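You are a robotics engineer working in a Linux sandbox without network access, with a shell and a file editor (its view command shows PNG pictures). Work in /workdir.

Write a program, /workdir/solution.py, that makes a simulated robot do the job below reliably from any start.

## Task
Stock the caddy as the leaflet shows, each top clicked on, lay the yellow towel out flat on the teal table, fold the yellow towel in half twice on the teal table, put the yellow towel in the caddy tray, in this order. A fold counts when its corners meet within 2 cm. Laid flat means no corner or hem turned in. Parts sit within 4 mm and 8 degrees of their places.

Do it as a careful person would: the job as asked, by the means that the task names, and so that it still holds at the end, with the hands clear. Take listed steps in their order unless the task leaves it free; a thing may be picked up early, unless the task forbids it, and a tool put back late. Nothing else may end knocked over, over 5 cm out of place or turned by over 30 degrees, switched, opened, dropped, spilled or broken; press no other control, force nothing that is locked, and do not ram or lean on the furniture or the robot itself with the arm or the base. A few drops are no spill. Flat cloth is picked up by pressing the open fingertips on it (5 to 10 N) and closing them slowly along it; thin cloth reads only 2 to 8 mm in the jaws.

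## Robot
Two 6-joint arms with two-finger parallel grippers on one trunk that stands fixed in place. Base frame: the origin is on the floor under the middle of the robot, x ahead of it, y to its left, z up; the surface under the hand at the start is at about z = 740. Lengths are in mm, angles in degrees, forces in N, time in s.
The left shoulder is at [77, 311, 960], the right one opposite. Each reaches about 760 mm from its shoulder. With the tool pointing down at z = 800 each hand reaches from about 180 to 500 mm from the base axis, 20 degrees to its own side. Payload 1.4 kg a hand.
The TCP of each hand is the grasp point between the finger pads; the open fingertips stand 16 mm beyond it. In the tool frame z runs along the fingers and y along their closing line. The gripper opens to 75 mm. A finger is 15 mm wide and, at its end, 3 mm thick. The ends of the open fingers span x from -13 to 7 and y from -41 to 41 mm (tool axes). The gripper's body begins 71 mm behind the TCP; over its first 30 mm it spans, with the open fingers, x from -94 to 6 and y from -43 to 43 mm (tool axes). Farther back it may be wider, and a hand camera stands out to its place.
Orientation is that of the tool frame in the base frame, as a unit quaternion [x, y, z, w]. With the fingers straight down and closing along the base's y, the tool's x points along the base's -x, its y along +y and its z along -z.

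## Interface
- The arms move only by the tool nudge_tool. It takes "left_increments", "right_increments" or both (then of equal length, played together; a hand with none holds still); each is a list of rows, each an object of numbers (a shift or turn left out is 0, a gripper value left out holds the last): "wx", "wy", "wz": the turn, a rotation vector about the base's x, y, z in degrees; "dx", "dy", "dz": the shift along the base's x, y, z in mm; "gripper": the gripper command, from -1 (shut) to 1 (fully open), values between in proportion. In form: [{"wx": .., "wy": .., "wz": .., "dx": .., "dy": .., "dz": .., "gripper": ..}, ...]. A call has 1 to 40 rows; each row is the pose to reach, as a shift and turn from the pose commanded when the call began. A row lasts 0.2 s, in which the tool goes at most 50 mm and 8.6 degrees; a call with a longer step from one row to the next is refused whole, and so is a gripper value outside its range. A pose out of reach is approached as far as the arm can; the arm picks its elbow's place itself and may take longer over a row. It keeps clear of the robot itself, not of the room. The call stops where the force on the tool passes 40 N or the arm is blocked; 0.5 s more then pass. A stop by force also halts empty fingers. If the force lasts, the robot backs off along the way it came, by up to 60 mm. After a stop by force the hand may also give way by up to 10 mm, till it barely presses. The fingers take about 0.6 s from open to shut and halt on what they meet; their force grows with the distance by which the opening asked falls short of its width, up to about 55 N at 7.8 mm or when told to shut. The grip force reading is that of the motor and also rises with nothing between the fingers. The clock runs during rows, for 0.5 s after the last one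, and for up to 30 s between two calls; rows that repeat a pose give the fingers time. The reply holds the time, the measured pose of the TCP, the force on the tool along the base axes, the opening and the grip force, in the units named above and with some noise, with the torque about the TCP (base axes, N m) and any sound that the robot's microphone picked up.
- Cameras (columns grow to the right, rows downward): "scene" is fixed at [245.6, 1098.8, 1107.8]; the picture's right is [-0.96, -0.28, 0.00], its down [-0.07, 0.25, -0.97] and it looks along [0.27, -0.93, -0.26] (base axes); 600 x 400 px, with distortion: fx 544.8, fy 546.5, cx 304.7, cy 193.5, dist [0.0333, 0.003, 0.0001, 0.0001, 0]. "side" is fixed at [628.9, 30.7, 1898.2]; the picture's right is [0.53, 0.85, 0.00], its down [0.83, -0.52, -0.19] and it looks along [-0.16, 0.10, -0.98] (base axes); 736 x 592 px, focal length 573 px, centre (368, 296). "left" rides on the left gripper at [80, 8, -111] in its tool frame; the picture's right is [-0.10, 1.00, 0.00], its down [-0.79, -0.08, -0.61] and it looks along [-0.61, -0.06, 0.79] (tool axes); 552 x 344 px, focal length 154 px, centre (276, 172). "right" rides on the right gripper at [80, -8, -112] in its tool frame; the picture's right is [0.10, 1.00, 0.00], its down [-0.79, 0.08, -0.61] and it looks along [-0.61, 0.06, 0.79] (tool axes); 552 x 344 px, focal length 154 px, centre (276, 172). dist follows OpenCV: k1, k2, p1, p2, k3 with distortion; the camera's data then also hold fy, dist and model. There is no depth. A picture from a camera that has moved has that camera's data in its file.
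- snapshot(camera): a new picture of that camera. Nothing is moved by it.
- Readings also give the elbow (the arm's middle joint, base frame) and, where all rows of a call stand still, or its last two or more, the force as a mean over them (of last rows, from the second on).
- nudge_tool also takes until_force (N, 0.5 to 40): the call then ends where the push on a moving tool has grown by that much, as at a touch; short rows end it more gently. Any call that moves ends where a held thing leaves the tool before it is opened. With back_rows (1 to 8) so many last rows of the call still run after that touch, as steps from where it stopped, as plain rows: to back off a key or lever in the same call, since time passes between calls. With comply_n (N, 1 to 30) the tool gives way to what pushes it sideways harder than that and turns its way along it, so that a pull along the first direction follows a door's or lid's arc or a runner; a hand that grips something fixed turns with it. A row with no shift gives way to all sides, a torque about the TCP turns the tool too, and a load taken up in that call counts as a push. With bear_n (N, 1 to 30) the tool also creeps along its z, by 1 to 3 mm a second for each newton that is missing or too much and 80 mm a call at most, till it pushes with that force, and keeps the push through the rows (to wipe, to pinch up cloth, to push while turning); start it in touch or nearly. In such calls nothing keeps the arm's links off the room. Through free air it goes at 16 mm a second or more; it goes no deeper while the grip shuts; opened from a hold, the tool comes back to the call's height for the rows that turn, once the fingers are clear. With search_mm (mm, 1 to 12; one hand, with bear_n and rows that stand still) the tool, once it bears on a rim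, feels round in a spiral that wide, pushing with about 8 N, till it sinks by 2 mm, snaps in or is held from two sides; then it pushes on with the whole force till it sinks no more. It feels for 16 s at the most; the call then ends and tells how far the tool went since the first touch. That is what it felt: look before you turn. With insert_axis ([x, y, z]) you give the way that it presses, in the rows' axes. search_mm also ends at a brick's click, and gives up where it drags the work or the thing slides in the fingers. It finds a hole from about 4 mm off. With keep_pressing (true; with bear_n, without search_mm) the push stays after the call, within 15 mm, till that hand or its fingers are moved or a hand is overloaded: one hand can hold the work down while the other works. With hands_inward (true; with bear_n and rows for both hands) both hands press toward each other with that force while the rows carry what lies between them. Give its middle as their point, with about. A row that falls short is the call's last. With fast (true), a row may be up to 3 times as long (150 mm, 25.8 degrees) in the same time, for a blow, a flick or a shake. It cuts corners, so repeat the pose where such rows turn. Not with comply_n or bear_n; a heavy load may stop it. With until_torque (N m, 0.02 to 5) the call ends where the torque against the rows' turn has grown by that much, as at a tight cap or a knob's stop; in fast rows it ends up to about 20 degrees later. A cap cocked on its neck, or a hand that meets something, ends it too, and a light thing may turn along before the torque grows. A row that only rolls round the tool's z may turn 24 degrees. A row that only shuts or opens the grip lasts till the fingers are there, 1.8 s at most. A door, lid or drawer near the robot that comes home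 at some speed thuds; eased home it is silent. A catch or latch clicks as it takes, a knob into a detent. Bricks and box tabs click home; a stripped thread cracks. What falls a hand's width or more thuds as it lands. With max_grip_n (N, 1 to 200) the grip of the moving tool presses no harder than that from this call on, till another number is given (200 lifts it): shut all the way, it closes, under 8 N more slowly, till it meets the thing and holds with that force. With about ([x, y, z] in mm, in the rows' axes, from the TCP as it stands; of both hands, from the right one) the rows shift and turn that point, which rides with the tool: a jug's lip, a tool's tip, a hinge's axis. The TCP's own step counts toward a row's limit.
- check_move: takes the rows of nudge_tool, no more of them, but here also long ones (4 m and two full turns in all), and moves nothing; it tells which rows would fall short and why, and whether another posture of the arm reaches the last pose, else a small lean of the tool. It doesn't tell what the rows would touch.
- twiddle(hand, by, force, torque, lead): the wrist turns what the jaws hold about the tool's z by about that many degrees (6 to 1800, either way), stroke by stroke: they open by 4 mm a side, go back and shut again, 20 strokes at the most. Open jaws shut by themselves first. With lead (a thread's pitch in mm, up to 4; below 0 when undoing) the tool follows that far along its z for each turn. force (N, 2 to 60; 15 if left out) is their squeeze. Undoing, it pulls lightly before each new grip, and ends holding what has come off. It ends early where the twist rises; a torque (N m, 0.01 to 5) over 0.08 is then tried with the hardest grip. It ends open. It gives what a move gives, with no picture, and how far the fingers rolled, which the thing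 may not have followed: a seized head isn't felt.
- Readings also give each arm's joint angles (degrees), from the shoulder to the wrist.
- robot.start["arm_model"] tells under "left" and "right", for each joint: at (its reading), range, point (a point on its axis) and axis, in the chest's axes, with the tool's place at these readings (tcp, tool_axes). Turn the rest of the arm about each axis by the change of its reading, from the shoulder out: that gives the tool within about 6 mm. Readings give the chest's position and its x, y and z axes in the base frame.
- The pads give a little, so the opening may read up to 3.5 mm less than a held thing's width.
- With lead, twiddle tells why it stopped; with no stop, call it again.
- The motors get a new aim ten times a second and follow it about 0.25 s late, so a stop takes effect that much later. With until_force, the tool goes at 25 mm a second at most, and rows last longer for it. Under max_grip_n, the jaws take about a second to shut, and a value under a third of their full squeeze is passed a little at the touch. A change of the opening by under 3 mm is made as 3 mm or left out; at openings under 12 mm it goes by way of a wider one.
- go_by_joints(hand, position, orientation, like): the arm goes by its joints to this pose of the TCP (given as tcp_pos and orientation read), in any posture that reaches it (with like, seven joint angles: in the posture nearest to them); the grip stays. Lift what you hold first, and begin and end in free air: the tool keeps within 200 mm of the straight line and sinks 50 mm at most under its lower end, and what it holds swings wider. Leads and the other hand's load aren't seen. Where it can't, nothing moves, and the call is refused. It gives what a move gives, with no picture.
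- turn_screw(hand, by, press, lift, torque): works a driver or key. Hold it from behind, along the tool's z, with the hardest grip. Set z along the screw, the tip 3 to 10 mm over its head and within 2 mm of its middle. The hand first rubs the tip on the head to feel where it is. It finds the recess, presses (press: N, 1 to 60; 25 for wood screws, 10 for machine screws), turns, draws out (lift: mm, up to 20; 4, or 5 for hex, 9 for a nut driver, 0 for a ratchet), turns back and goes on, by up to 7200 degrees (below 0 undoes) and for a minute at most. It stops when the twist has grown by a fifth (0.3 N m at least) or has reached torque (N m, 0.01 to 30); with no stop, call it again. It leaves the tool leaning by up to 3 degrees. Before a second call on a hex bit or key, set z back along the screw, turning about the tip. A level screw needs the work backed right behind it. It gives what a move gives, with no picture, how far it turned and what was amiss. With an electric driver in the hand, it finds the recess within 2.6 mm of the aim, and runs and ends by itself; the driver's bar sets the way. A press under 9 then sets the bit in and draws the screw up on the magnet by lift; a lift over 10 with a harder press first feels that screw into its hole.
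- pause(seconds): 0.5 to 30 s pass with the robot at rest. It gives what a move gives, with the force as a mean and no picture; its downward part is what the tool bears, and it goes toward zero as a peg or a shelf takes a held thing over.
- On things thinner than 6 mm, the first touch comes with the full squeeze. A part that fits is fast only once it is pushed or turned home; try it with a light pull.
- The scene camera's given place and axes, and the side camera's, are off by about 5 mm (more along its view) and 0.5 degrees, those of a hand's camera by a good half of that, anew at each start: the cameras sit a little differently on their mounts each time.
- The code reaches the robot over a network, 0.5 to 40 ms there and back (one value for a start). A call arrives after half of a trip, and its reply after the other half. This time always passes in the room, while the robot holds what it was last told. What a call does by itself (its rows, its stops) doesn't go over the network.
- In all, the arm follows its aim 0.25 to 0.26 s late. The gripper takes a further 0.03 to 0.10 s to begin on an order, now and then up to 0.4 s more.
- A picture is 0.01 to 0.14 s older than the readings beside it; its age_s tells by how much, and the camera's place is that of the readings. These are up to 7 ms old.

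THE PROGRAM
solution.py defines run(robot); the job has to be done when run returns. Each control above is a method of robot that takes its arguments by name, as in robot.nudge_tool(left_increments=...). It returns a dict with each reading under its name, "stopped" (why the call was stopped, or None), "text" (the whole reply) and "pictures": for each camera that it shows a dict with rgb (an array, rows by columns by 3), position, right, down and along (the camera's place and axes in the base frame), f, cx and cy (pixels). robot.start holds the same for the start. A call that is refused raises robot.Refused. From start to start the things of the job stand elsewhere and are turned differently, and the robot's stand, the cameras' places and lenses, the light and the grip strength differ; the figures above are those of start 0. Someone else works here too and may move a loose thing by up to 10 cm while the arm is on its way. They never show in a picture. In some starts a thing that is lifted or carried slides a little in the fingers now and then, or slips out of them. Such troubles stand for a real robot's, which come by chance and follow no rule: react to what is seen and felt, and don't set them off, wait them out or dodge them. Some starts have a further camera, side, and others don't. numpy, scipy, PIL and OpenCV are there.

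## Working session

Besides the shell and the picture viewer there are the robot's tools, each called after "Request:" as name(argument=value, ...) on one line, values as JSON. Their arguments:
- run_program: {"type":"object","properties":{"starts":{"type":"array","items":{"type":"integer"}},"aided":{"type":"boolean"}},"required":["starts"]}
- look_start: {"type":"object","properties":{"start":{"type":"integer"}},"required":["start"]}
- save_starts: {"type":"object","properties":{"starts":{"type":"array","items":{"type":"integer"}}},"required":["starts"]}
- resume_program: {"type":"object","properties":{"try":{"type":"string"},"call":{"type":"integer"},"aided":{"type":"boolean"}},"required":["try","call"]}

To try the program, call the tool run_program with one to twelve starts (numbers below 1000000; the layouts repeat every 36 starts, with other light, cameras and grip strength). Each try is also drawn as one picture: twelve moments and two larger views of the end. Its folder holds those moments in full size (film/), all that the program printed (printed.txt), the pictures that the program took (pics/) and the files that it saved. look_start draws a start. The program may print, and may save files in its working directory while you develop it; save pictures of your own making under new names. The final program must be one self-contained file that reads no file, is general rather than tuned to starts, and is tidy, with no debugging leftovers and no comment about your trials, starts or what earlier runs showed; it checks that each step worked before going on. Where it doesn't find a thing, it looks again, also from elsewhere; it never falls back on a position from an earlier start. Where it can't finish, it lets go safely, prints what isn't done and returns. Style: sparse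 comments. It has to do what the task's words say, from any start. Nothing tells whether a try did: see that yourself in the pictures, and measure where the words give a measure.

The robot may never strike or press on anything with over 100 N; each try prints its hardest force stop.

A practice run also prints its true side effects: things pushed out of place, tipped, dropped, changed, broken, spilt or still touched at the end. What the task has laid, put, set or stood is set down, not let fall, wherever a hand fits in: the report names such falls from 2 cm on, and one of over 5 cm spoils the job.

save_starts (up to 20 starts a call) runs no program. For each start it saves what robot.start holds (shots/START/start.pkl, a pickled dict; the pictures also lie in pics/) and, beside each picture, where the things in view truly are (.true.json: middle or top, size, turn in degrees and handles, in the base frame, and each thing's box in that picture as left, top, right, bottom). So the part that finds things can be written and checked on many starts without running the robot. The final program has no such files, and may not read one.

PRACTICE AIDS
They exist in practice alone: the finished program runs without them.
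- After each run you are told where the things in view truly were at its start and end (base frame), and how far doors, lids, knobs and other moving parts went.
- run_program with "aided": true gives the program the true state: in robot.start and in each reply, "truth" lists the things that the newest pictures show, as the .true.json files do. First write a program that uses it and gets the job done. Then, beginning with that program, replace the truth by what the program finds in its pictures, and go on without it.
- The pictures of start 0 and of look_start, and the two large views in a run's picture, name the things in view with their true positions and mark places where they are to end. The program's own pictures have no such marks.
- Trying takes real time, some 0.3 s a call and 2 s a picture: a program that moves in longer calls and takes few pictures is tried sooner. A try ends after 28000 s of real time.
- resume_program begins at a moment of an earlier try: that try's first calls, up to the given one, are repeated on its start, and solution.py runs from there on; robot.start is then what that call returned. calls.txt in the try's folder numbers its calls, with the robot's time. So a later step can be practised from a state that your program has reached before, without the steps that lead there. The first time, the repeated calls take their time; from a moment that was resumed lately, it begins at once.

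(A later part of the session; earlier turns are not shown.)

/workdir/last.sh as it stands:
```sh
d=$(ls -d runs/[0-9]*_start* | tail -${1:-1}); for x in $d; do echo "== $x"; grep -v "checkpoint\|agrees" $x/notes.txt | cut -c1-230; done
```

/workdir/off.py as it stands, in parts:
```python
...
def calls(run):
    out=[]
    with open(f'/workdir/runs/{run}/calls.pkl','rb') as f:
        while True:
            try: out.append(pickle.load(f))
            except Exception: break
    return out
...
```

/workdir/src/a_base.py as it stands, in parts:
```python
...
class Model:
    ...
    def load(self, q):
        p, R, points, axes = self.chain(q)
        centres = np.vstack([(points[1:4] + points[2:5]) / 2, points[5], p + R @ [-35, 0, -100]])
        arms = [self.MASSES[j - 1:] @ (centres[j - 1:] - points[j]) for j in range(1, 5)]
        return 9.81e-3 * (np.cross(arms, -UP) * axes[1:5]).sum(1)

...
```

```bash
cd /workdir; cat src/c_scene.py src/d_parts.py
```

```text
TOWARD_TEAL = np.array([-1.0, 0.5, 0.5])


class Landmark:
    """Something at rest on the table, with a place (x, y, yaw) that the pictures refine."""

    SPREAD = np.array([40.0, 40.0, 1e-4])

    def __init__(self, xy, yaw=0.0):
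        self.pose = np.array([xy[0], xy[1], yaw], float)
        self.first = self.pose.copy()

    @property
    def xy(self):
        return self.pose[:2].copy()

    def world(self, local):
        return np.asarray(local, float) @ turn([0, 0, self.pose[2]]).T + at_height(self.pose, 0)

    def local(self, points):
        return (points - at_height(self.pose, 0)) @ turn([0, 0, self.pose[2]])

    def slope(self, points, gradient):
        return np.c_[gradient[:, :2], (gradient * np.cross(UP, points - at_height(self.pose, 0))).sum(1)]

    def border(self, view):
        """Points, tangents and trust along the thing's border with the teal top."""
        return np.zeros((0, 3)), np.zeros((0, 3)), np.zeros(0)

    def match(self, view, span):
        """Model points in sight, their normals, the edges found there and the trust in each."""
        points, tangents, trust = self.border(view)
        seen = view.sees(points)
        points, trust, (at, normals) = points[seen], trust[seen], view.across(points[seen], tangents[seen])
        found, size = find_edges(view.rgb, at, normals, span, TOWARD_TEAL)
        good = (size > 8) & (sample(view.teal, found + 2.5 * normals) > 0.5)
        good &= sample(view.clear, found - 3 * normals) > 0.9
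        return points, normals, found, trust * good * self.accepts(view, found - 2 * normals)

    def accepts(self, view, inside):
        return sample(view.teal, inside) < 0.5


class TableEdge(Landmark):
    def __init__(self, xy, outward, length):
        super().__init__(xy)
        self.outward, self.length = np.array([*outward, 0.0]), length

    def border(self, view):
        along = np.cross(self.outward, UP)
        points = self.world(line(-along * self.length / 2, along * self.length / 2, int(self.length / 20)))
        above = (self.world(np.zeros(3)) - view.p) @ self.outward > 15
        points = points[above & (norm(points - view.p, axis=1) < 750)]
        return points, np.tile(along, (len(points), 1)), np.full(len(points), 0.5)


class Caddy(Landmark):
    SPREAD = np.array([40.0, 40.0, np.radians(3)])
    HALF = np.array([113.0, 148.0])
    WALL, BLOCK, FLOOR = 28.5, 23.7, 8.0
    TRAY = (0, 35, FLOOR)
    WELLS = {"bottle": (72, -113, 20.8), "applicator": (0, -113, 24.8), "tin": (-72, -113, 26.8)}

    def __init__(self, xy, yaw=0.0):
        super().__init__(xy, yaw)
        self.filled = set()

    def well(self, name):
        return self.world([*self.WELLS[name][:2], self.BLOCK])

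    def border(self, view):
        (x, y), eye, pieces = self.HALF, self.local(view.p)[:2], []
        for a, b, top in (((x, y), (-x, y), self.WALL), ((-x, y), (-x, -72), self.WALL),
                          ((-x, -84), (-x, -y), self.BLOCK), ((-x, -y), (x, -y), self.BLOCK),
                          ((x, -y), (x, -84), self.BLOCK), ((x, -72), (x, y), self.WALL)):
            along, count = unit(np.subtract(b, a)), int(norm(np.subtract(b, a)) / 10)
            height = 0.0 if (eye - a) @ [along[1], -along[0]] > 0 else top
            pieces.append((line((*a, height), (*b, height), count, 0.04), np.tile([*along, 0], (count, 1)),
                           np.full(count, 1.0 if height else 0.3)))
        points, tangents, trust = (np.concatenate(column) for column in zip(*pieces))
        return self.world(points), tangents @ turn([0, 0, self.pose[2]]).T, trust

    def accepts(self, view, inside):
        return sample(view.wood, inside) > 0.5

    def gap(self, points):
        local = self.local(points)
        block = (np.abs(local) - [*self.HALF, self.BLOCK + 1]).max(-1)
        return np.minimum(block, (np.abs(local - [0, 35, 0]) - [113, 113, self.WALL + 1.5]).max(-1))

    def match(self, view, span):
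        matches = [super().match(view, span)]
        for name, (_, _, radius) in self.WELLS.items():
            if span <= 3 and name not in self.filled and norm(self.well(name) - view.p) < 420:
                rim = rings([(radius, 0)], 24)
                rim = rim[view.sees(rim + self.well(name))]
                at, normals = view.across(rim + self.well(name), np.cross(UP, rim) / radius)
                found, size = find_edges(view.rgb, at, normals, span, np.full(3, 1 / 3))
                good = (size > 8) & (sample(view.wood, found + 2 * normals) > 0.5)
                matches.append((rim + self.well(name), normals, found, 1.0 * good))
        return tuple(np.concatenate(column) for column in zip(*matches))

    def refine(self, views):
        for span in (8, 6, 4, 3, 2):
            H, g = np.diag([0.01, 0.01, 10.0]), np.zeros(3)
            for view in views:
                match = self.match(view, span)
                miss, weight, gradient, _ = equations(view, *match, 0.3 * span)
                J = self.slope(match[0], gradient)
                H, g = H + J.T @ (J * weight[:, None]), g + J.T @ (weight * miss)
            self.pose -= np.linalg.solve(H, g)
        self.first = self.pose.copy()

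    @classmethod
    def search(cls, views, yaws=(0,)):
        grid = Grid((120, -400), (800, 800), 4)
        wood, teal = (grid.average(views, pick, 22)[0] for pick in (lambda v: v.wood, lambda v: v.teal))
        patch, found = grid.patch(220), []
        for yaw in yaws:
            beyond = (np.abs(patch @ np.array([heading(yaw), heading(yaw + 90)]).T) - cls.HALF).max(2)
            score = mean_under(wood - teal, beyond < 0) + 0.5 * mean_under(teal - wood, (beyond >= 0) & (beyond < 30))
            found.append((*grid.best(score), yaw))
        xy, score, yaw = max(found, key=lambda item: item[1])
        return cls(xy, np.radians(yaw)) if score > 0.25 else None


def support(view, match, within=1.2):
    """How many of a match's points lie on an edge, and how many were in sight."""
    points, normals, found, trust = match
    miss = np.abs(((view.project(points) - found) * normals).sum(1))
    return int(((trust > 0) & (miss < within)).sum()), len(points)


def equations(view, points, normals, found, trust, scale=0.6):
    miss = ((view.project(points) - found) * normals).sum(1)
    gradient = view.gradient(points, normals)
    by_camera = np.c_[-gradient, np.cross(gradient, points - view.p)]
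    return miss, trust / (scale ** 2 + miss ** 2), gradient, by_camera


class Scene:
    """What is known of the table, kept in step with the arms' calibration by a bundle adjustment."""

    def __init__(self, models):
        self.models, self.views, self.kept = list(models), [], 0
        self.caddy, self.edges, self.parts = None, {}, {}
        self.leaflet, self.towel = None, None
        self.columns, self.covariance = {}, None
        self.random = np.random.default_rng(0)

    def landmarks(self):
        return [self.caddy, *self.edges.values(), *(part for part in self.parts.values() if part.foot == 0)]

    def obstacles(self, *but):
        things = [Trunk, self.caddy, self.leaflet, self.towel, *self.parts.values()]
        return [thing for thing in things if thing is not None and thing not in but]

    def doubt(self, view):
        """The covariance of the view's pose against the caddy."""
        if self.covariance is None:
            spread = view.slope * view.model.SPREAD
            return spread @ spread.T + np.diag([20.0, 20.0, 0, 0, 0, 0]) ** 2 + view.slack
        anchor = self.caddy if self.caddy in self.columns else self.views[0].marks[0][0]
        J = np.zeros((6, len(self.covariance)))
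        J[:, self.columns[view.model]] = view.slope
        J[:2, self.columns[anchor]] = -np.eye(3)[:2]
        return J @ self.covariance @ J.T + view.slack

    def scatter(self, view, doubt):
        """Tries many poses for a view whose pose is still far off, and keeps the best."""
        points, tangents, _ = (np.concatenate(c) for c in zip(*(m.border(view) for m in self.landmarks())))
        seen = view.sees(points)
        if seen.sum() < 15:
            return
        normals, offsets = view.across(points[seen], tangents[seen])[1], points[seen] - view.p
        root, mean, spread = np.linalg.cholesky(doubt), np.zeros(6), 1.3 * np.eye(6)
        for sigma in (5, 4, 3, 2, 1.5, 1.2):
            teal, draws = blur(view.teal, sigma), mean + self.random.standard_normal((500, 6)) @ spread.T
            moves = draws @ root.T
            frames = np.array([turn(move[3:]) @ view.R for move in moves])
            at = view.pixels((offsets - moves[:, None, :3]) @ frames)
            score = (sample(teal, at + 1.5 * sigma * normals) - sample(teal, at - 1.5 * sigma * normals)).sum(1)
            elite = draws[np.argsort(0.3 * (draws ** 2).sum(1) - score)[:30]]
            mean, spread = elite.mean(0), np.linalg.cholesky(1.5 * np.cov(elite.T) + 1e-3 * np.eye(6))
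        view.play = root @ mean
        view.place()

    def register(self, view):
        """Finds the view's pose from the things in it, and leaves out those that aren't where they were."""
        doubt = 2 * self.doubt(view)
        blur_px = view.focal * np.sqrt(np.trace(doubt[3:, 3:]) + np.trace(doubt[:3, :3]) / 300 ** 2)
        if blur_px > 3.5:
            self.scatter(view, doubt)
        landmarks, firmness = self.landmarks(), np.linalg.inv(doubt)
        for span in (6, 4, 3, 3, 2, 2)[0 if blur_px > 3.5 else 2:]:
            matches = [landmark.match(view, span) for landmark in landmarks]
            joined = [np.concatenate(column) for column in zip(*matches)]
            for _ in range(2):
                miss, weight, _, J = equations(view, *joined, 0.3 * span)
                view.play = view.play - np.linalg.solve(J.T @ (J * weight[:, None]) + firmness,
                                                        J.T @ (weight * miss) + firmness @ view.play)
                view.place()
        view.marks = []
        for landmark, match in zip(landmarks, matches):
            self.mark(view, landmark, match)

    @staticmethod
    def mark(view, landmark, match):
        hits, count = support(view, match)
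        if hits >= max(6, 0.4 * count):
            good = match[3] > 0
            view.marks.append((landmark, landmark.local(match[0][good]), *(item[good] for item in match[1:])))

    def add(self, view):
        self.register(view)
        if view.marks:
            self.views.append(view)
            del self.views[self.kept:max(self.kept, len(self.views) - 24)]
            for old in self.views[:-9] if self.kept else ():
                old.forget()
            self.adjust()

    def adjust(self, rounds=2):
        landmarks = list({id(mark[0]): mark[0] for view in self.views for mark in view.marks}.values())
        blocks = ([(m, "errors", m.MEAN, np.diag(m.SPREAD ** -2.0)) for m in self.models]
                  + [(m, "pose", m.first, np.diag(m.SPREAD ** -2.0)) for m in landmarks]
                  + [(v, "play", np.zeros(6), np.linalg.inv(v.slack)) for v in self.views])
        ends = np.cumsum([len(block[2]) for block in blocks])
        columns = {block[0]: np.arange(end - len(block[2]), end) for block, end in zip(blocks, ends)}
        for _ in range(rounds):
            H, g = np.zeros((ends[-1], ends[-1])), np.zeros(ends[-1])

            def include(where, J, weight, miss):
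                H[np.ix_(where, where)] += J.T @ (J * weight[:, None])
                g[where] += J.T @ (weight * miss)

            for owner, name, mean, firmness in blocks:
                H[np.ix_(columns[owner], columns[owner])] += firmness
                g[columns[owner]] += firmness @ (getattr(owner, name) - mean)
            for model in self.models:
                if model.fingers is not None:
                    shift, axes = model.eye()
                    J = axes.T @ np.c_[-np.eye(3), np.cross(np.eye(3), shift).T]
                    include(columns[model][6:12], J, np.array([4.0, 4.0, 1.0]), -shift @ axes - model.fingers)
            for view in self.views:
                for landmark, local, normals, found, trust in view.marks:
                    points = landmark.world(local)
                    miss, weight, gradient, J = equations(view, points, normals, found, trust)
                    include(np.r_[columns[view.model], columns[landmark], columns[view]],
                            np.c_[J @ view.slope, landmark.slope(points, gradient), J], weight, miss)
            scale = np.diag(H) ** -0.5
            covariance = scale[:, None] * np.linalg.inv(H * np.outer(scale, scale)) * scale
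            step = covariance @ g
            for owner, name, _, _ in blocks:
                setattr(owner, name, getattr(owner, name) - step[columns[owner]])
            for view in self.views:
                view.place()
        self.columns, self.covariance = columns, covariance

    def find_table(self, views):
        """The near and the side edges of the teal top."""
        grid = Grid((40, -1100), (1000, 1100), 3)
        teal, seen = grid.average(views, lambda view: view.teal, 0, 0.02)

        def rise(axis, sign, part):
            inner, outer = np.roll(teal, -4 * sign, axis), np.roll(seen - teal, 4 * sign, axis)
            score = blur((inner * outer * part).sum(1 - axis)[:, None], 1.5)[12:-12, 0]
            return grid.low[axis] + grid.step * (12 + np.argmax(score)), score.max() * grid.step

        near, length = rise(0, 1, grid.xy[..., 0] < self.caddy.xy[0])
        if length > 120:
            self.edges["near"] = TableEdge((near, self.caddy.xy[1] - 300), (-1, 0), 1300)
        for name, sign in (("right", 1), ("left", -1)):
            y, length = rise(1, sign, sign * (self.caddy.xy[1] - grid.xy[..., 1]) > 200)
            if length > 150:
                self.edges[name] = TableEdge((near + 330, y), (0, -sign), 600)


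class Kind:
    """A turned part: its convex pieces as (radius, height) profiles, the shade, radius and height of its top,
    the shade and height of its side, how high over its foot the fingertips end, and where between them it sits."""

    def __init__(self, pieces, top, side, tips, depth):
        self.top, self.side, self.tips, self.depth = top, side, tips, depth
        self.radius = max(r for piece in pieces for r, _ in piece)
        self.height = max(z for piece in pieces for _, z in piece)
        self.clouds = [rings(piece) for piece in pieces]

    def grasp(self, R):
        """The TCP's place, counted from the foot, for a tool in this attitude."""
        lowest = min((R @ [x, 0, TIP])[2] for x in (-8, 5))
        return np.r_[-(R @ [-1, 0, self.depth])[:2], self.tips - lowest]


KINDS = {
    "bottle": Kind([[(19.9, 0), (19.9, 70), (17, 76.5), (9, 81.5)], [(8, 81.5), (8, 97.3)]],
                   ("white", 17, 80), ("navy", 38), 38, 0),
    "tin": Kind([[(25.6, 0), (25.6, 38.5), (24.8, 39.7)]], ("cream", 23, 39), ("green", 10), 21, 6),
    "applicator": Kind([[(24, 0), (24, 25), (23, 28.3)], [(6.5, 28.3), (6.5, 38)]], ("grey", 22, 29), ("orange", 10), 17, 10),
    "cap": Kind([[(11.3, 0), (11.3, 17.5), (10.3, 19.2)]], ("purple", 11, 16), ("purple", 10), 3, 8),
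    "lid": Kind([[(29.3, 0), (29.3, 11), (28.5, 12.2)]], ("green", 29, 11), ("green", 7), 2, 11),
    "grip": Kind([[(12.7, 0), (14.6, 21), (14.6, 24.5), (12.5, 26.6)]], ("black", 14, 20), ("black", 13), 9, 4),
}


def silhouette(view, kind, origin, axes):
    """Points of a part's outline, their outward normals in the picture and their weights."""
    clouds = [cloud @ axes.T + origin for cloud in kind.clouds]
    hulls = []
    for cloud in clouds:
        pixels = view.project(cloud)
        order = cv2.convexHull(np.float32(pixels), returnPoints=False).ravel()
        along = np.roll(pixels[order], -1, 0) - pixels[order]
        hulls.append((cloud[order], pixels[order], unit(np.c_[along[:, 1], -along[:, 0]]), norm(along, axis=1)))
    pieces = []
    for hull in hulls:
        corners, _, normals, lengths = hull
        counts = np.clip(lengths / 2.5, 1, 15).astype(int)
        edge = np.repeat(np.arange(len(counts)), counts)
        share = np.concatenate([(np.arange(count) + 0.5) / count for count in counts])
        points = corners[edge] + share[:, None] * (np.roll(corners, -1, 0) - corners)[edge]
        outside = view.sees(points)
        for other in hulls:
            if other is not hull:
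                outside &= ((view.project(points)[:, None] - other[1]) * other[2]).sum(2).max(1) > 1
        pieces.append((points[outside], normals[edge][outside], np.minimum(lengths / counts / 2.5, 1)[edge][outside]))
    return [np.concatenate(column) for column in zip(*pieces)]


def match_outline(view, points, normals, trust, span):
    found, size = find_edges(view.rgb, view.project(points), normals, span)
    good = (size > 6) & (sample(view.clear, found + 2 * normals) > 0.9)
    return points, normals, found, trust * good


class Part(Landmark):
    """A part that stands upright, with its foot at a height over the table."""

    def __init__(self, name, xy, foot=0.0):
        super().__init__(xy)
        self.name, self.kind, self.foot = name, KINDS[name], foot

    @property
    def origin(self):
        return at_height(self.pose, self.foot)

    def clouds(self):
        return [cloud + self.origin for cloud in self.kind.clouds]

    def outline(self, view):
        outline = silhouette(view, self.kind, self.origin, np.eye(3))
        shown = outline[0][:, 2] > TABLE + Caddy.BLOCK + 1 if self.foot else slice(None)
        return [column[shown] for column in outline]

    def match(self, view, span):
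        points, normals, trust = self.outline(view)
        distance = norm(self.origin - view.p)
        return match_outline(view, points, normals, trust * np.clip((480 - distance) / 300, 0, 0.6), span)

    def refine(self, views, spans=(4, 3, 2, 2)):
        """Fits the place to the outline in the views; returns the share of the outline that is matched."""
        for span in spans:
            H, g, hits, count = 0.02 * np.eye(2), np.zeros(2), 0, 0
            for view in views:
                match = match_outline(view, *self.outline(view), span)
                miss, weight, gradient, _ = equations(view, *match, 0.35 * span)
                J = gradient[:, :2]
                H, g = H + J.T @ (J * weight[:, None]), g + J.T @ (weight * miss)
                hits, count = np.add((hits, count), support(view, match))
            self.pose[:2] -= np.linalg.solve(H, g)
        self.first = self.pose.copy()
        return hits / max(count, 15)

    def gap(self, points):
        offset = points - self.origin
        return np.maximum(norm(offset[..., :2], axis=-1) - self.kind.radius, offset[..., 2] - self.kind.height)

    @classmethod
    def search(cls, name, views, grid, others):
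        """The best place for the part on the grid, outside the other things, or None."""
        kind, distance = KINDS[name], norm(grid.patch(60), axis=2)
        shade, radius, height = kind.top
        top = grid.average(views, lambda view: view.shade(shade), height, 0.05)[0]
        side = grid.average(views, lambda view: view.shade(kind.side[0]), kind.side[1], 0.05, kind.radius)[0]
        teal = grid.average(views, lambda view: view.teal, 0, 0.05)[0]
        score = (mean_under(top, distance < radius - 1) * (0.5 + mean_under(side, distance < 6))
                 - mean_under(top, (distance > radius + 4) & (distance < radius + 12)) / (1 + (shade != kind.side[0]))
                 - mean_under(teal, distance < kind.radius - 3))
        score *= np.minimum(4 * mean_under(teal, (distance > kind.radius + 4) & (distance < kind.radius + 25)), 1)
        score[np.min([norm(grid.xy - view.model.base[:2], axis=2) for view in views], axis=0) > 760] = 0
        for other in others:
            score[other.gap(grid.points(0)) < kind.radius - 6] = 0
        found = []
        while len(found) < 3 and score.max() > 0.45:
            xy, best = grid.best(score)
            near = sorted(views, key=lambda view: norm(view.p - at_height(xy, 0)))[:8]
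            tries = [cls(name, xy + shift) for shift in ((0, 0), (-6, 0), (6, 0), (0, -6), (0, 6))]
            matched, part = max(((part.refine(near), part) for part in tries), key=lambda item: item[0])
            found.append((best * matched * (matched > 0.4), part))
            part.score = (round(best, 2), round(matched, 2), round(grid.best(np.where(norm(grid.xy - xy, axis=2) < 35, 0, score))[1], 2))  #dev
            part.rival = grid.best(np.where(norm(grid.xy - xy, axis=2) < 35, 0, score))[0]  #dev
            score[(norm(grid.xy - xy, axis=2) < 25) | (score < found[-1][0])] = 0
        best, part = max(found, key=lambda item: item[0], default=(0, None))
        return part if best > 0.28 else None


class Held:
    """A part in the jaws, with its pose in the tool frame and its looks there."""

    def __init__(self, part, view):
        self.name, self.kind, (p, R) = part.name, part.kind, view.tool()
        self.origin, self.axes = (part.origin - p) @ R, R.T.copy()
        self.looks = np.log(blur(view.rgb, 0.7) + 8)

    def pose(self, tool):
        return tool[0] + tool[1] @ self.origin, tool[1] @ self.axes

    def cover(self, view, mask, value, grow=0):
        for cloud in self.kind.clouds:
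            paint(mask, view.project_tool(cloud @ self.axes.T + self.origin), value, grow)

    def has_slid(self, view):
        mask, looks, costs = np.zeros_like(view.clear), np.log(blur(view.rgb, 0.7) + 8), []
        self.cover(view, mask, 1)
        rows, columns = np.nonzero(mask * cv2.erode(view.clear, np.ones((13, 1))))
        for shift in range(-12, 13):
            change = looks[np.clip(rows + shift, 0, len(looks) - 1), columns] - self.looks[rows, columns]
            costs.append(np.minimum(norm(change - np.median(change, axis=0), axis=1), 0.5).mean())
        return min(costs[11:14]) - min(costs) > 0.02 or min(costs) > 0.4

    def fit(self, view, moved):
        """Fits a slide and a turn in the jaws to the outline; returns the share of it that is matched, and the pose."""
        tool, firmness = view.tool(), np.diag(np.array([2.0, 0.6, 8.0, np.radians(3)]) ** -2)
        slide = np.column_stack([np.cross([0, 1, 0], self.axes[:, 2]), [0, 1, 0], self.axes[:, 2]])
        for span in (4, 3, 3, 2, 2, 2):
            swing = turn([0, moved[3], 0])
            origin, axes = swing @ self.origin + slide @ moved[:3], swing @ self.axes
            match = match_outline(view, *silhouette(view, self.kind, tool[0] + tool[1] @ origin, tool[1] @ axes), span)
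            miss, weight, gradient, _ = equations(view, *match, 0.35 * span)
            J = np.c_[gradient @ tool[1] @ slide, (gradient * np.cross(tool[1][:, 1], match[0] - tool[0])).sum(1)]
            moved = moved - np.linalg.solve(J.T @ (J * weight[:, None]) + firmness, J.T @ (weight * miss) + firmness @ moved)
        hits, count = support(view, match)
        return hits / max(count, 10) - 0.005 * moved @ firmness @ moved, origin, axes, moved

    def follow(self, view):
        """Keeps the pose up to date. Returns False where the part has slid and its outline isn't found."""
        if not self.has_slid(view):
            return True
        fits = [self.fit(view, np.array([x, 0, z, 0.0])) for z in (0, -4, -8, -12) for x in (0, -4, 4)]
        matched, self.origin, self.axes, moved = max(fits, key=lambda fit: fit[0])
        note("SLID", self.name, matched, moved * [1, 1, 1, 57.3])  #dev
        self.looks = np.log(blur(view.rgb, 0.7) + 8)
        return matched > 0.55


class Heap:
    """The room that the towel takes up."""

    def __init__(self, outline, height=45.0):
        self.corners = cv2.convexHull(np.float32(outline))[:, 0].astype(float)
        along = unit(np.roll(self.corners, -1, 0) - self.corners)
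        self.normals, self.height = np.c_[along[:, 1], -along[:, 0]], height

    def gap(self, points):
        beside = (points[..., :2] @ self.normals.T - (self.corners * self.normals).sum(1)).max(-1)
        return np.maximum(beside, points[..., 2] - TABLE - np.clip(3 - 0.4 * beside, 3, self.height))

    @classmethod
    def search(cls, views):
        grid = Grid((120, -800), (900, 700), 5)
        yellow, seen = grid.average(views, lambda view: view.shade("yellow"), 12, 0.02)
        count, labels, stats, _ = cv2.connectedComponentsWithStats(np.uint8((yellow > 0.5 * seen) & (seen > 0.3)))
        if count < 2 or stats[1:, 4].max() < 200:
            return None
        return cls(grid.xy[labels == 1 + np.argmax(stats[1:, 4])])


class Leaflet(Landmark):
    """The leaflet's stand, a tent of card; its place is the middle of its front edge."""

    WIDTH, DEPTH, HEIGHT = 420.0, 193.0, 265.0

    def gap(self, points):
        x, y, z = np.moveaxis(self.local(points), -1, 0)
        across, rise = unit(np.array([self.HEIGHT, self.DEPTH / 2]))
        return np.maximum((np.abs(x - self.DEPTH / 2) - self.DEPTH / 2) * across + z * rise, np.abs(y) - self.WIDTH / 2)

    @classmethod
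    def search(cls, views):
        grid = Grid((300, -400), (950, 900), 5)
        white, teal = (grid.average(views, lambda view: view.shade(name), 0, 0.05)[0] for name in ("white", "teal"))
        patch, found = grid.patch(280), []
        for yaw in range(-40, 41, 2):
            x, beyond = patch @ heading(yaw), np.abs(patch @ heading(yaw + 90)) - cls.WIDTH / 2
            score = (mean_under(white - teal, (x > 0) & (x < 30) & (beyond < 0))
                     + mean_under(teal - white, (x < 0) & (x > -25) & (beyond < 0))
                     + 0.3 * mean_under(teal - white, (x > 0) & (x < 60) & (beyond > 0) & (beyond < 25)))
            found.append((*grid.best(score), yaw))
        xy, score, yaw = max(found, key=lambda item: item[1])
        return cls(xy, np.radians(yaw)) if score > 0.6 else None
```

```bash
cd /workdir; cat src/b_view.py; cat pics.py sheet2.py ed.py; sh last.sh 1
```

```text
def finger(side, opening):
    """The corners of a finger in the tool frame."""
    corners = [(5, 0, 17), (-8, 0, 17), (5, 3, 17), (-8, 3, 17), (5, 8, -11), (-22, 0, -4), (-40, 0, -24),
               (5, 25, -52), (5, 25, -69), (5, 0, -69), (-60, 0, -69), (5, 5, -85)]
    return (np.array(corners, float) + [0, opening / 2, 0]) * [1, side, 1]


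HAND = np.array([(x, y, z) for x, z in ((5, -57), (5, -90), (-20, -125), (-90, -125), (-90, -71))
                 for y in (-45, 45)], float)


def sample(image, pixels):
    flat = np.asarray(pixels, np.float32).reshape(-1, 2) - 0.5
    padded = np.r_[flat, np.zeros((-len(flat) % 1024 + 1024, 2), np.float32)].reshape(-1, 1024, 2)
    values = cv2.remap(image, padded, None, cv2.INTER_LINEAR, borderMode=cv2.BORDER_CONSTANT)
    return values.reshape((-1,) + image.shape[2:])[:len(flat)].reshape(pixels.shape[:-1] + image.shape[2:])


def blur(image, sigma):
    return cv2.GaussianBlur(np.asarray(image, np.float32), (0, 0), sigma)


def disc(radius):
    size = 2 * int(round(radius)) + 1
    return cv2.getStructuringElement(cv2.MORPH_ELLIPSE, (size, size))


def mean_under(image, kernel):
    return cv2.filter2D(np.float32(image), -1, np.float32(kernel / kernel.sum()), borderType=cv2.BORDER_CONSTANT)


def paint(mask, pixels, value, grow=0):
    hull = cv2.convexHull(np.clip(pixels, -2000, 2000).round().astype(np.int32))
    cv2.fillConvexPoly(mask, hull, value)
    if grow:
        cv2.polylines(mask, [hull], True, value, 2 * grow)


def find_edges(image, at, normals, span, weights=None):
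    """The strongest colour step across each point (toward the given colour, if any), and its size."""
    steps = np.arange(-span - 1.5, span + 1.6, 0.5)
    profile = sample(image, at[:, None] + steps[:, None] * normals[:, None])
    jump, steps = profile[:, 4:] - profile[:, :-4], steps[2:-2]
    size = norm(jump, axis=2) / np.sqrt(3) if weights is None else jump @ weights
    best = np.argmax(size * np.exp(-0.25 * (steps / span) ** 2), axis=1)
    inner, rows = np.clip(best, 1, len(steps) - 2), np.arange(len(at))
    before, peak, after = (size[rows, inner + k] for k in (-1, 0, 1))
    offset = steps[inner] + 0.25 * np.clip((before - after) / np.minimum(before - 2 * peak + after, -1e-6), -2, 2)
    return at + offset[:, None] * normals, np.where(best == inner, peak, 0)


class Trunk:
    """The slab that carries the robot's shoulders."""

    FRONT, TOP, SIDE = 152.0, 885.0, 400.0

    @classmethod
    def gap(cls, points):
        return np.maximum(points[..., 0] - cls.FRONT, points[..., 2] - cls.TOP)

    @classmethod
    def hides(cls, eye, rays):
        x, y = (eye[k] + rays[..., k] * (cls.TOP - eye[2]) / np.minimum(rays[..., 2], -1e-3) for k in (0, 1))
        return (eye[2] > cls.TOP) & (x < cls.FRONT + 3) & (x > -200) & (np.abs(y) < cls.SIDE)


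class View:
    """A picture of a hand camera, with its pose and the edges that were matched in it."""

    TEAL = np.array([-0.31, -0.02])
    # Ranges of red, blue and lightness.
    SHADES = {"teal": ((-9, -0.16), (-0.15, 0.2), (-1.2, 9)), "wood": ((0.15, 0.6), (-0.7, -0.2), (-9, 9)),
              "yellow": ((-0.1, 0.45), (-9, -0.65), (-9, 9)), "cream": ((-0.14, 0.18), (-0.65, -0.22), (0.15, 9)),
              "white": ((-0.12, 0.15), (-0.2, 0.1), (-0.05, 9)), "grey": ((-0.12, 0.2), (-0.15, 0.1), (-9, -0.05)),
              "green": ((-9, -0.1), (-9, -0.16), (-9, 9)), "purple": ((0.05, 9), (0.3, 9), (-9, 9)),
              "black": ((-0.15, 0.2), (-0.2, 0.15), (-9, 0.3)), "navy": ((-0.15, 0.35), (0.15, 0.9), (-9, 0)),
              "orange": ((0.55, 9), (-9, -0.2), (-9, 9))}

    def __init__(self, model, q, opening, picture):
        self.model, self.q, self.opening = model, q, opening
        self.focal, self.centre = picture["f"], np.array([picture["cx"], picture["cy"]])
        self.rgb = picture["rgb"].astype(np.float32)
        self.play, self.marks = np.zeros(6), []
        self.place()
        self.mask_hand()
        self.classify()

    def place(self):
        p, R, self.slope = self.model.camera(self.q)
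        self.p, self.R = p + self.play[:3], turn(self.play[3:]) @ R
        joints = self.slope[:, :6] * self.model.PLAY
        self.slack = joints @ joints.T + np.diag([0.3] * 3 + [5e-4] * 3) ** 2

    def forget(self):
        self.rgb = self.clear = self.red = self.blue = self.light = self.teal = self.wood = None

    def pixels(self, seen):
        return self.centre + self.focal * seen[..., :2] / np.maximum(seen[..., 2:], 1)

    def project(self, points):
        return self.pixels((points - self.p) @ self.R)

    def project_tool(self, points):
        shift, axes = self.model.eye()
        return self.pixels((points - shift) @ axes)

    def rays(self, pixels):
        return (pixels - self.centre) / self.focal @ self.R[:, :2].T + self.R[:, 2]

    def tool(self):
        shift, axes = self.model.eye()
        R = self.R @ axes.T
        return self.p - R @ shift, R

    def gradient(self, points, normals):
        """How far each point's image moves along its normal per mm that the point moves."""
        seen = (points - self.p) @ self.R
        across = np.c_[normals, -(normals * seen[:, :2]).sum(1) / seen[:, 2]]
        return self.focal / seen[:, 2:] * across @ self.R.T

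    def mask_hand(self):
        mask = np.zeros(self.rgb.shape[:2], np.uint8)
        mask[3:-3, 3:-3] = 1
        for corners in (finger(-1, self.opening), finger(1, self.opening), HAND):
            paint(mask, self.project_tool(corners), 0, 10 if self.model.fingers is None else 2)
        rays = self.rays(np.dstack(np.meshgrid(np.arange(mask.shape[1]), np.arange(mask.shape[0]))))
        self.clear = (mask * ~Trunk.hides(self.p, rays)).astype(np.float32)

    def without(self, clouds):
        """The same view, blind where these convex things are."""
        view = copy.copy(self)
        view.clear = self.clear.copy()
        for cloud in clouds:
            if ((cloud - self.p) @ self.R[:, 2]).min() > 10:
                paint(view.clear, self.project(cloud), 0, 1)
        return view

    def classify(self):
        """Colours as log ratios to green, with the cast taken out by the table's own colour."""
        logs = np.log(blur(self.rgb, 0.7) + 4)
        red, blue, light = logs[..., 0] - logs[..., 1], logs[..., 2] - logs[..., 1], logs[..., 1]
        table = (red < -0.15) & (np.abs(blue) < 0.2) & (light > 3.8) & (self.clear > 0)
        cast, level = np.zeros(2), np.log(110)
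        if table.sum() > 2000:
            cast, level = [np.median(red[table]), np.median(blue[table])] - self.TEAL, np.percentile(light[table], 70)
        self.red, self.blue, self.light = red - np.float32(cast[0]), blue - np.float32(cast[1]), light - np.float32(level)
        self.teal, self.wood = self.shade("teal"), self.shade("wood")

    def shade(self, name):
        inside = np.ones(self.red.shape, bool)
        for channel, (low, high) in zip((self.red, self.blue, self.light), self.SHADES[name]):
            inside &= (channel > low) & (channel < high)
        if name == "black":
            inside |= self.light < -1.2
        return inside.astype(np.float32)

    def cloth(self):
        return np.float32((self.red > -0.12) & (self.blue < -0.3) & (self.red < -0.08 - 0.4 * self.blue))

    def sees(self, points):
        return (sample(self.clear, self.project(points)) > 0.9) & ((points - self.p) @ self.R[:, 2] > 20)

    def across(self, points, tangents):
        at = self.project(points)
        along = unit(self.project(points + 0.5 * tangents) - at)
        return at, np.c_[-along[:, 1], along[:, 0]]

    def read(self, image, points):
        """An image's values at points of the room, and whether the points are in sight."""
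        pixels = self.project(points)
        return sample(image, pixels), sample(self.clear, pixels) * ((points - self.p) @ self.R[:, 2] > 20)


class Grid:
    """A patch of the table, rows along x and columns along y."""

    def __init__(self, low, high, step):
        self.low, self.step = np.array(low, float), step
        x, y = (np.arange(a, b, step) for a, b in zip(low, high))
        self.xy = np.stack(np.meshgrid(x, y, indexing="ij"), axis=-1).astype(np.float32)

    def points(self, height):
        return np.dstack([self.xy, np.full(self.xy.shape[:2], TABLE + height, np.float32)])

    def average(self, views, pick, height, doubt=0.2, radius=0.0):
        """The mean of what the views show on a level plane (or on the sides of cylinders with that radius),
        and how much of it they see."""
        points, total, weight = self.points(height), 0.0, 0.0
        for view in views:
            offset = view.p - points
            normals = unit(offset * [1, 1, 0]) if radius else UP
            values, seen = view.read(pick(view), points + radius * normals)
            facing = np.clip((unit(offset - radius * normals) * normals).sum(2), 0, 1)
            seen = (seen * (300 / norm(offset, axis=2)) ** 2 * facing).astype(np.float32)
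            total, weight = total + values * (seen if values.ndim == 2 else seen[..., None]), weight + seen
        share = weight + doubt + 1e-6
        return total / (share if total.ndim == 2 else share[..., None]), weight / share

    def best(self, score):
        cell = np.unravel_index(np.argmax(score), score.shape)
        return self.xy[cell].astype(float), float(score[cell])

    def patch(self, radius):
        reach = self.step * np.ceil(radius / self.step)
        return Grid((-reach, -reach), (reach + self.step / 2, reach + self.step / 2), self.step).xy

    def cells(self, xy):
        return ((np.asarray(xy) - self.low) / self.step)[..., ::-1]


def fit_fingers(views):
    """Finds the open fingers in the mean of the views: the fingertips' middle in the camera's frame."""
    view, image = views[0], np.mean([view.rgb for view in views], axis=0)
    inner = np.array([(-8.8, 0.8, 14.5), (-22.8, 0.8, -4.5), (-40.8, 0.8, -24.5)], float)
    outer = np.array([(4.2, 3.8, 14.5), (4.2, 8.6, -11.5), (4.2, 24.3, -48.5)], float)
    points, tangents = [], []
    for side in (-1, 1):
        for edge, way in ((inner, 1), (outer, -1)):
            edge = (edge + [0, view.opening / 2, 0]) * [1, side, 1]
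            for a, b in zip(edge, edge[1:]):
                points.append(line(a, b, 10, 0.1))
                tangents.append(np.tile(unit(b - a) * side * way, (10, 1)))
    shift, axes = view.model.eye()
    points, tangents = (np.vstack(points) - shift) @ axes, np.vstack(tangents) @ axes
    along = unit(view.pixels(points + tangents) - view.pixels(points))
    normals, moved = np.c_[-along[:, 1], along[:, 0]], np.zeros(3)
    for span in (14, 10, 6, 4, 3, 2, 2):
        seen = points + moved
        at = view.pixels(seen)
        found, size = find_edges(image, at, normals, span, np.array([0, 0.5, 0.5]))
        miss = ((found - at) * normals).sum(1)
        J = view.focal / seen[:, 2:] * np.c_[normals, -(normals * seen[:, :2]).sum(1) / seen[:, 2]]
        weight = (size > 5) / (1 + (miss / (0.4 * span)) ** 2)
        moved = moved + np.linalg.solve(J.T @ (J * weight[:, None]) + 0.02 * np.eye(3), J.T @ (weight * miss))
    if np.mean((size > 5) & (np.abs(miss) < 1)) > 0.6:
        view.model.fingers = (np.zeros(3) - shift) @ axes + moved
import sys,glob,cv2,plot,os,numpy as np
# usage: pics.py cols width run:pattern[,pattern] ...   (hand pictures cropped to the middle)
cols,W=int(sys.argv[1]),int(sys.argv[2]); ims=[]
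for a in sys.argv[3:]:
    run,pat=a.split(':')
    for f in sorted(f for p in pat.split(',') for f in glob.glob(f'runs/{run}/[0-9][0-9][0-9][0-9]_{p}.png')):
        im=cv2.imread(f)
        if im.shape[1]==552: im=im[:300,126:426]
        elif 'scene' in f: im=im[40:300,170:430]
        elif os.environ.get('Z'): z=int(os.environ['Z']); im=im[z:-z,z:-z]
        im=cv2.resize(im,(W,W),interpolation=cv2.INTER_CUBIC if W>im.shape[0] else cv2.INTER_AREA)
        cv2.putText(im,run.split('start')[1]+':'+os.path.basename(f)[1:-4],(3,12),0,.42,(255,255,255)); ims.append(im)
cv2.imwrite('v/a.png',plot.tile(ims,cols))
import sys,glob,cv2,plot,os,numpy as np
# usage: sheet2.py pattern cols scale runs...
pat,cols,scale=sys.argv[1],int(sys.argv[2]),float(sys.argv[3]); ims=[]
for run in sys.argv[4:]:
    fs=sorted(f for p in pat.split(',') for f in glob.glob(f'runs/{run}/[0-9][0-9][0-9][0-9]_{p}.png'))
    keep=[f for f,g in zip(fs,fs[1:]+[None]) if not(g and f[-9:]=='shape.png'==g[-9:] and int(os.path.basename(g)[:4])-int(os.path.basename(f)[:4])<5)]
    row=[]
    for f in keep[:cols] if len(sys.argv)>5 else keep:
        im=cv2.resize(cv2.imread(f),None,fx=scale,fy=scale,interpolation=cv2.INTER_AREA)
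        cv2.putText(im,run.split('start')[1]+':'+os.path.basename(f)[1:-4],(3,12),0,.42,(255,255,255)); row.append(im)
    if row: ims+=row+[np.zeros_like(row[0])]*(-len(row)%cols)
cv2.imwrite('v/a.png',plot.tile(ims,cols))
def sub(path,a,b,count=1):
    path='/workdir/src/'+path; t=open(path).read(); assert a in t,(path,a); open(path,'w').write(t.replace(a,b,count))
def between(path,a,b,new):
    path='/workdir/src/'+path; t=open(path).read(); i=t.index(a); j=t.index(b,i) if b else len(t); open(path,'w').write(t[:i]+new+t[j:])
== runs/020_start1
[253 376s 5r] shape (263 -249 9) (252 -249 3) (247 -239 19) (259 -244 13) open 0.27 top 40.00 area 0.27
[256 383s 16r] take right yaw -2 tilt 0 al 1.00 bite 50 [ 319.4 -254.6] moved [3.4 1.3] angle 178 true 0 at [-59.3   3.9   9. ]
[258 389s 35r] stopped: stopped in row 15 (right hand): the force on the tool passed its limit at 40 N (the readings are from after the stop); the commanded pose is now the measured one
[258 389s 35r] shut [(22.8, array([  0.8, -20.1,   9.9]), np.float64(0.6))]
[260 391s 48r] taken [('right', 11.1, array([ 327., -206.,   13.]))] (281 -242 11) (274 -244 3) (256 -236 29) (270 -238 27)
[261 391s 50r] pinched tip [ 327. -206.   13.] w 11.10 (-45 -37 11) (-52 -39 3) (-70 -31 29) (-56 -33 27) spread 25.71 top 48.00
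[263 395s 78r] hang tip [329. -41. 197.] w 10.30 (-46 -28 212) (-51 -38 202) (-70 -9 229) (-56 -14 229) spread 34.67 top 239.00
[264 395s 79r] hang tip [329. -41. 197.] w 10.30 (-46 -28 212) (-50 -38 202) (-70 -9 229) (-56 -14 229) spread 35.23 top 239.00
[266 401s 118r] laid tip [ 324. -205.   13.] w 10.10 (-45 -33 5) (-57 -32 3) (-72 -29 27) (-54 -35 22) spread 27.29 top 48.00
[268 404s 135r] released tip [ 323. -224.   95.] w 39.80 (-56 -19 8) (-67 -13 3) (-77 -8 17) (-60 -17 13) spread 23.71 top 38.00
```

```bash
cd /workdir; ls runs/020_start1 | head -40; python3 pics.py 4 330 '020_start1:*'; ls v | head -50
```

```text
0253_shape.png
0260_taken_right.png
0261_pinched.png
0263_hang.png
0264_hang.png
0266_laid.png
0268_released.png
calls.pkl
calls.txt
film
film.png
notes.txt
pics
printed.txt
solution.py
a.png
all_scene0.png
all_scene1.png
all_side0.png
all_side1.png
lag.png
```

View /workdir/v/a.png

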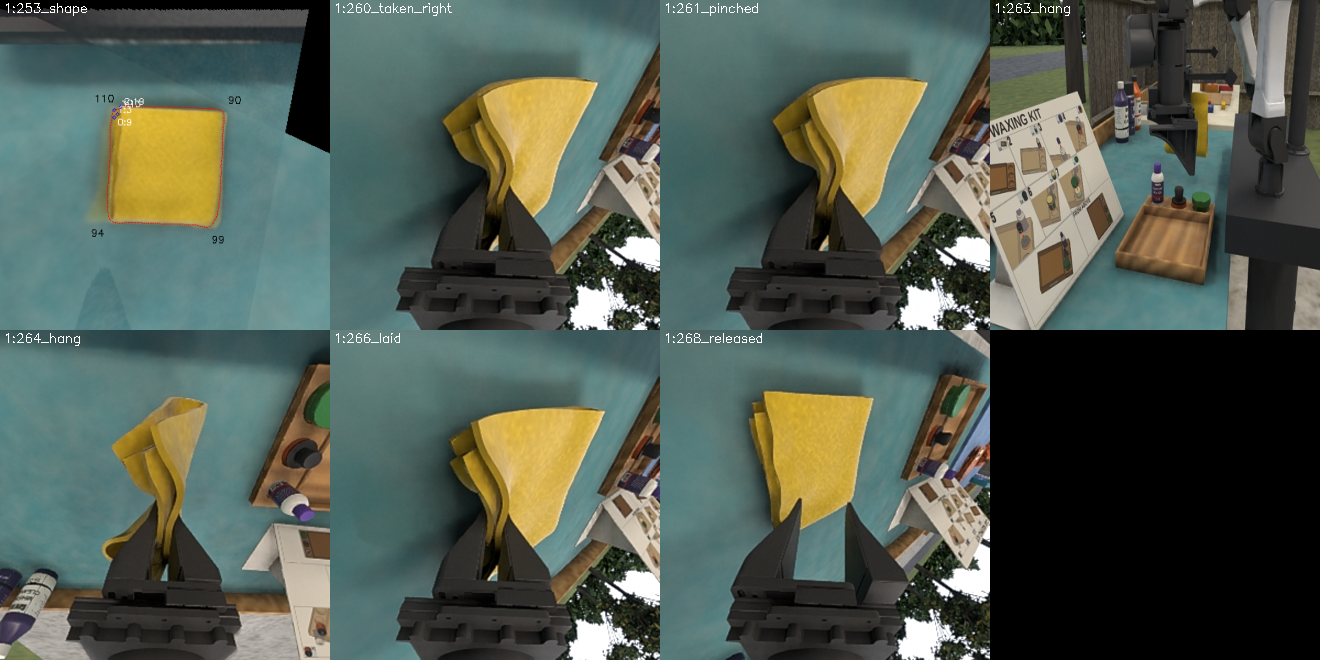

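```bash
cd /workdir; cat dump.py; python3 - <<'E'
import pickle,numpy as np
f=open('runs/020_start1/calls.pkl','rb'); i=250
while True:
    try: n,a,r=pickle.load(f)
    except EOFError: break
    if i in (257,258,259): 
        print(i,n); 
        if i==258:
            for row in a['right_increments']: print({k:round(v,1) for k,v in row.items()})
        print('\n'.join(l for l in r['text'].splitlines() if not l.startswith('left') and 'chest' not in l)[:900])
    i+=1
E
tail -5 runs/020_start1/printed.txt
```

```text
import sys,pickle,numpy as np
from off import calls
np.set_printoptions(precision=1,suppress=True,linewidth=200)
if __name__=='__main__':
    c=calls(sys.argv[1])
    for n in map(int,sys.argv[2:]):
        name,a,r=c[n]; b=next(x[2] for x in c[n-1::-1] if 'left_tcp_pos' in x[2])
        print('---',n,name,{k:(len(v) if isinstance(v,list) else v) for k,v in a.items()},'t',b.get('time'),'->',r.get('time'),str(r.get('stopped'))[:60])
        for s in('left','right'):
            if s+'_increments' in a:
                rows=a[s+'_increments']; print(s,'last row',np.array(list(rows[-1].values())),'moved',np.subtract(r[s+'_tcp_pos'],b[s+'_tcp_pos']),'to',r[s+'_tcp_pos'],'w',r[s+'_grip_width'],'q',r[s+'_joint angles'])
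        print([l[:300] for l in r['text'].splitlines() if not any(l.startswith(k) for k in('left_','right_','time','chest','truth'))][:4])
257 nudge_tool
time: 385.4
right_tcp_pos: [321.5, -237.7, 776.6]
right_orientation: [0.017, 0.993, 0.115, -0.019]
right_contact_force: [-1.1, -0.6, 0.3]
right_ft_torque: [-0.03, 0.0, 0.02]
right_grip_width: 59.0
right_gripper_force: 0.0
right_joint angles: [4.2, 27.2, 0.0, 123.5, 30.3, 76.7, 6.0]
right_elbow: [200.2, -290.0, 1195.1]
right joints allow a turn about the tool's z of: [110.0, -130.0]
258 nudge_tool
{'dx': -0.1, 'dy': 0.1, 'dz': -3.5, 'wx': -0.1, 'wy': 0.0, 'wz': -0.0, 'gripper': 0.6}
{'dx': -0.1, 'dy': 0.2, 'dz': -6.9, 'wx': -0.2, 'wy': 0.1, 'wz': -0.0, 'gripper': 0.6}
{'dx': -0.2, 'dy': 0.3, 'dz': -10.4, 'wx': -0.2, 'wy': 0.1, 'wz': -0.0, 'gripper': 0.6}
{'dx': -0.3, 'dy': 0.4, 'dz': -13.8, 'wx': -0.3, 'wy': 0.2, 'wz': -0.0, 'gripper': 0.6}
{'dx': -0.7, 'dy': -1.2, 'dz': -16.7, 'wx': -0.8, 'wy': 0.2, 'wz': 0.1, 'gripper': 0.6}
{'dx': -1.1, 'dy': -2.8, 'dz': -19.6, 'wx': -1.3, 'wy': 0.1, 'wz': 0.2, 'gripper': 0.6}
{'dx': -1.5, 'dy': -4.4, 'dz': -22.4, 'wx': -1.9, 'wy': 0.1, 'wz': 0.4, 'gripper': 0.6}
{'dx': -1.5, 'dy': -4.4, 'dz': -22.4, 'wx': -1.9, 'wy': 0.1, 'wz': 0.4, 'gripper': 0.6}
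{'dx': -1.5, 'dy': -4.4, 'dz': -22.4, 'wx': -1.9, 'wy': 0.1, 'wz': 0.4, 'gripper': 0.6}
{'dx': -1.4, 'dy': -3.0, 'dz': -23.0, 'wx': 1.3, 'wy': -0.1, 'wz': 0.4, 'gripper': 0.4}
{'dx': -1.4, 'dy': -1.7, 'dz': -23.5, 'wx': 4.4, 'wy': -0.2, 'wz': 0.3, 'gripper': 0.3}
{'dx': -1.1, 'dy': 0.0, 'dz': -24.7, 'wx': 7.6, 'wy': -0.4, 'wz': 0.3, 'gripper': 0.1}
{'dx': -0.9, 'dy': 1.8, 'dz': -25.8, 'wx': 10.8, 'wy': -0.5, 'wz': 0.3, 'gripper': -0.0}
{'dx': -0.6, 'dy': 3.5, 'dz': -27.8, 'wx': 14.1, 'wy': -0.7, 'wz': 0.3, 'gripper': -0.2}
{'dx': -0.2, 'dy': 5.2, 'dz': -29.8, 'wx': 17.3, 'wy': -0.9, 'wz': 0.3, 'gripper': -0.3}
{'dx': 0.1, 'dy': 6.9, 'dz': -32.6, 'wx': 20.6, 'wy': -1.1, 'wz': 0.4, 'gripper': -0.5}
{'dx': 0.5, 'dy': 8.5, 'dz': -35.5, 'wx': 23.8, 'wy': -1.3, 'wz': 0.4, 'gripper': -0.7}
{'dx': 0.5, 'dy': 13.3, 'dz': -39.9, 'wx': 23.8, 'wy': -1.3, 'wz': 0.3, 'gripper': -1.0}
{'dx': 0.5, 'dy': 13.3, 'dz': -39.9, 'wx': 23.8, 'wy': -1.3, 'wz': 0.3, 'gripper': -1.0}
{'dx': 0.5, 'dy': 13.3, 'dz': -39.9, 'wx': 23.8, 'wy': -1.3, 'wz': 0.3, 'gripper': -1.0}
time: 388.8
right_tcp_pos: [322.8, -234.9, 763.1]
right_orientation: [0.02, 0.979, 0.204, -0.018]
right_contact_force: [0.3, -0.5, 0.6]
right_ft_torque: [0.02, 0.05, -0.03]
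right_grip_width: 22.8
right_gripper_force: 1.8
right_joint angles: [-0.5, 31.4, 0.0, 124.1, 26.4, 66.5, 1.5]
right_elbow: [217.0, -301.0, 1184.9]
right joints allow a turn about the tool's z of: [120.0, -120.0]
stops so far: 1, the hardest at 40 N
stopped in row 15 (right hand): the force on the tool passed its limit at 40 N (the readings are from after the stop); the commanded pose is now the measured one
259 nudge_tool
time: 390.7
right_tcp_pos: [324.9, -216.0, 763.8]
right_orientation: [0.023, 0.938, 0.345, -0.013]
right_contact_force: [1.2, -0.5, -0.4]
right_ft_torque: [-0.13, 0.0, -0.08]
right_grip_width: 11.1
right_gripper_force: 57.9
right_joint angles: [-4.7, 36.5, 0.0, 123.5, 24.6, 49.8, -3.6]
right_elbow: [237.1, -314.0, 1172.0]
right joints allow a turn about the tool's z of: [130.0, -120.0]
stops so far: 1, the hardest at 40 N
```

```bash
cd /workdir; for r in runs/013_start*; do echo "$r $(grep -c 'lay \|stretch' $r/notes.txt) $(grep 'flat?' $r/notes.txt | sed 's/.*area \([0-9.]*\).*/\1/' | tr '\n' ' ')"; done; python3 sheet2.py shape,end 8 0.41 013_start0 013_start1 013_start2 013_start3 013_start4 013_start5 013_start6 013_start15 2>&1 | tail -1
```

```text
runs/013_start0 5 0.35 0.68 1.00 1.00 1.01 
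runs/013_start1 2 0.29 0.64 1.00 
runs/013_start12 7 0.29 0.29 0.69 0.95 0.99 0.90 0.87 
runs/013_start15 5 0.32 0.55 1.00 
runs/013_start18 2 0.39 0.67 1.02 
runs/013_start2 5 0.34 0.66 0.84 0.98 0.99 
runs/013_start22 0 
runs/013_start27 3 0.30 0.56 0.55 1.02 1.01 
runs/013_start3 5 0.35 0.62 0.36 0.90 
runs/013_start4 4 0.39 0.69 1.01 
runs/013_start5 8 0.32 0.57 1.00 0.93 1.01 0.98 0.68 
runs/013_start6 2 0.35 0.66 0.11 0.11 0.11 0.10 0.11 
```

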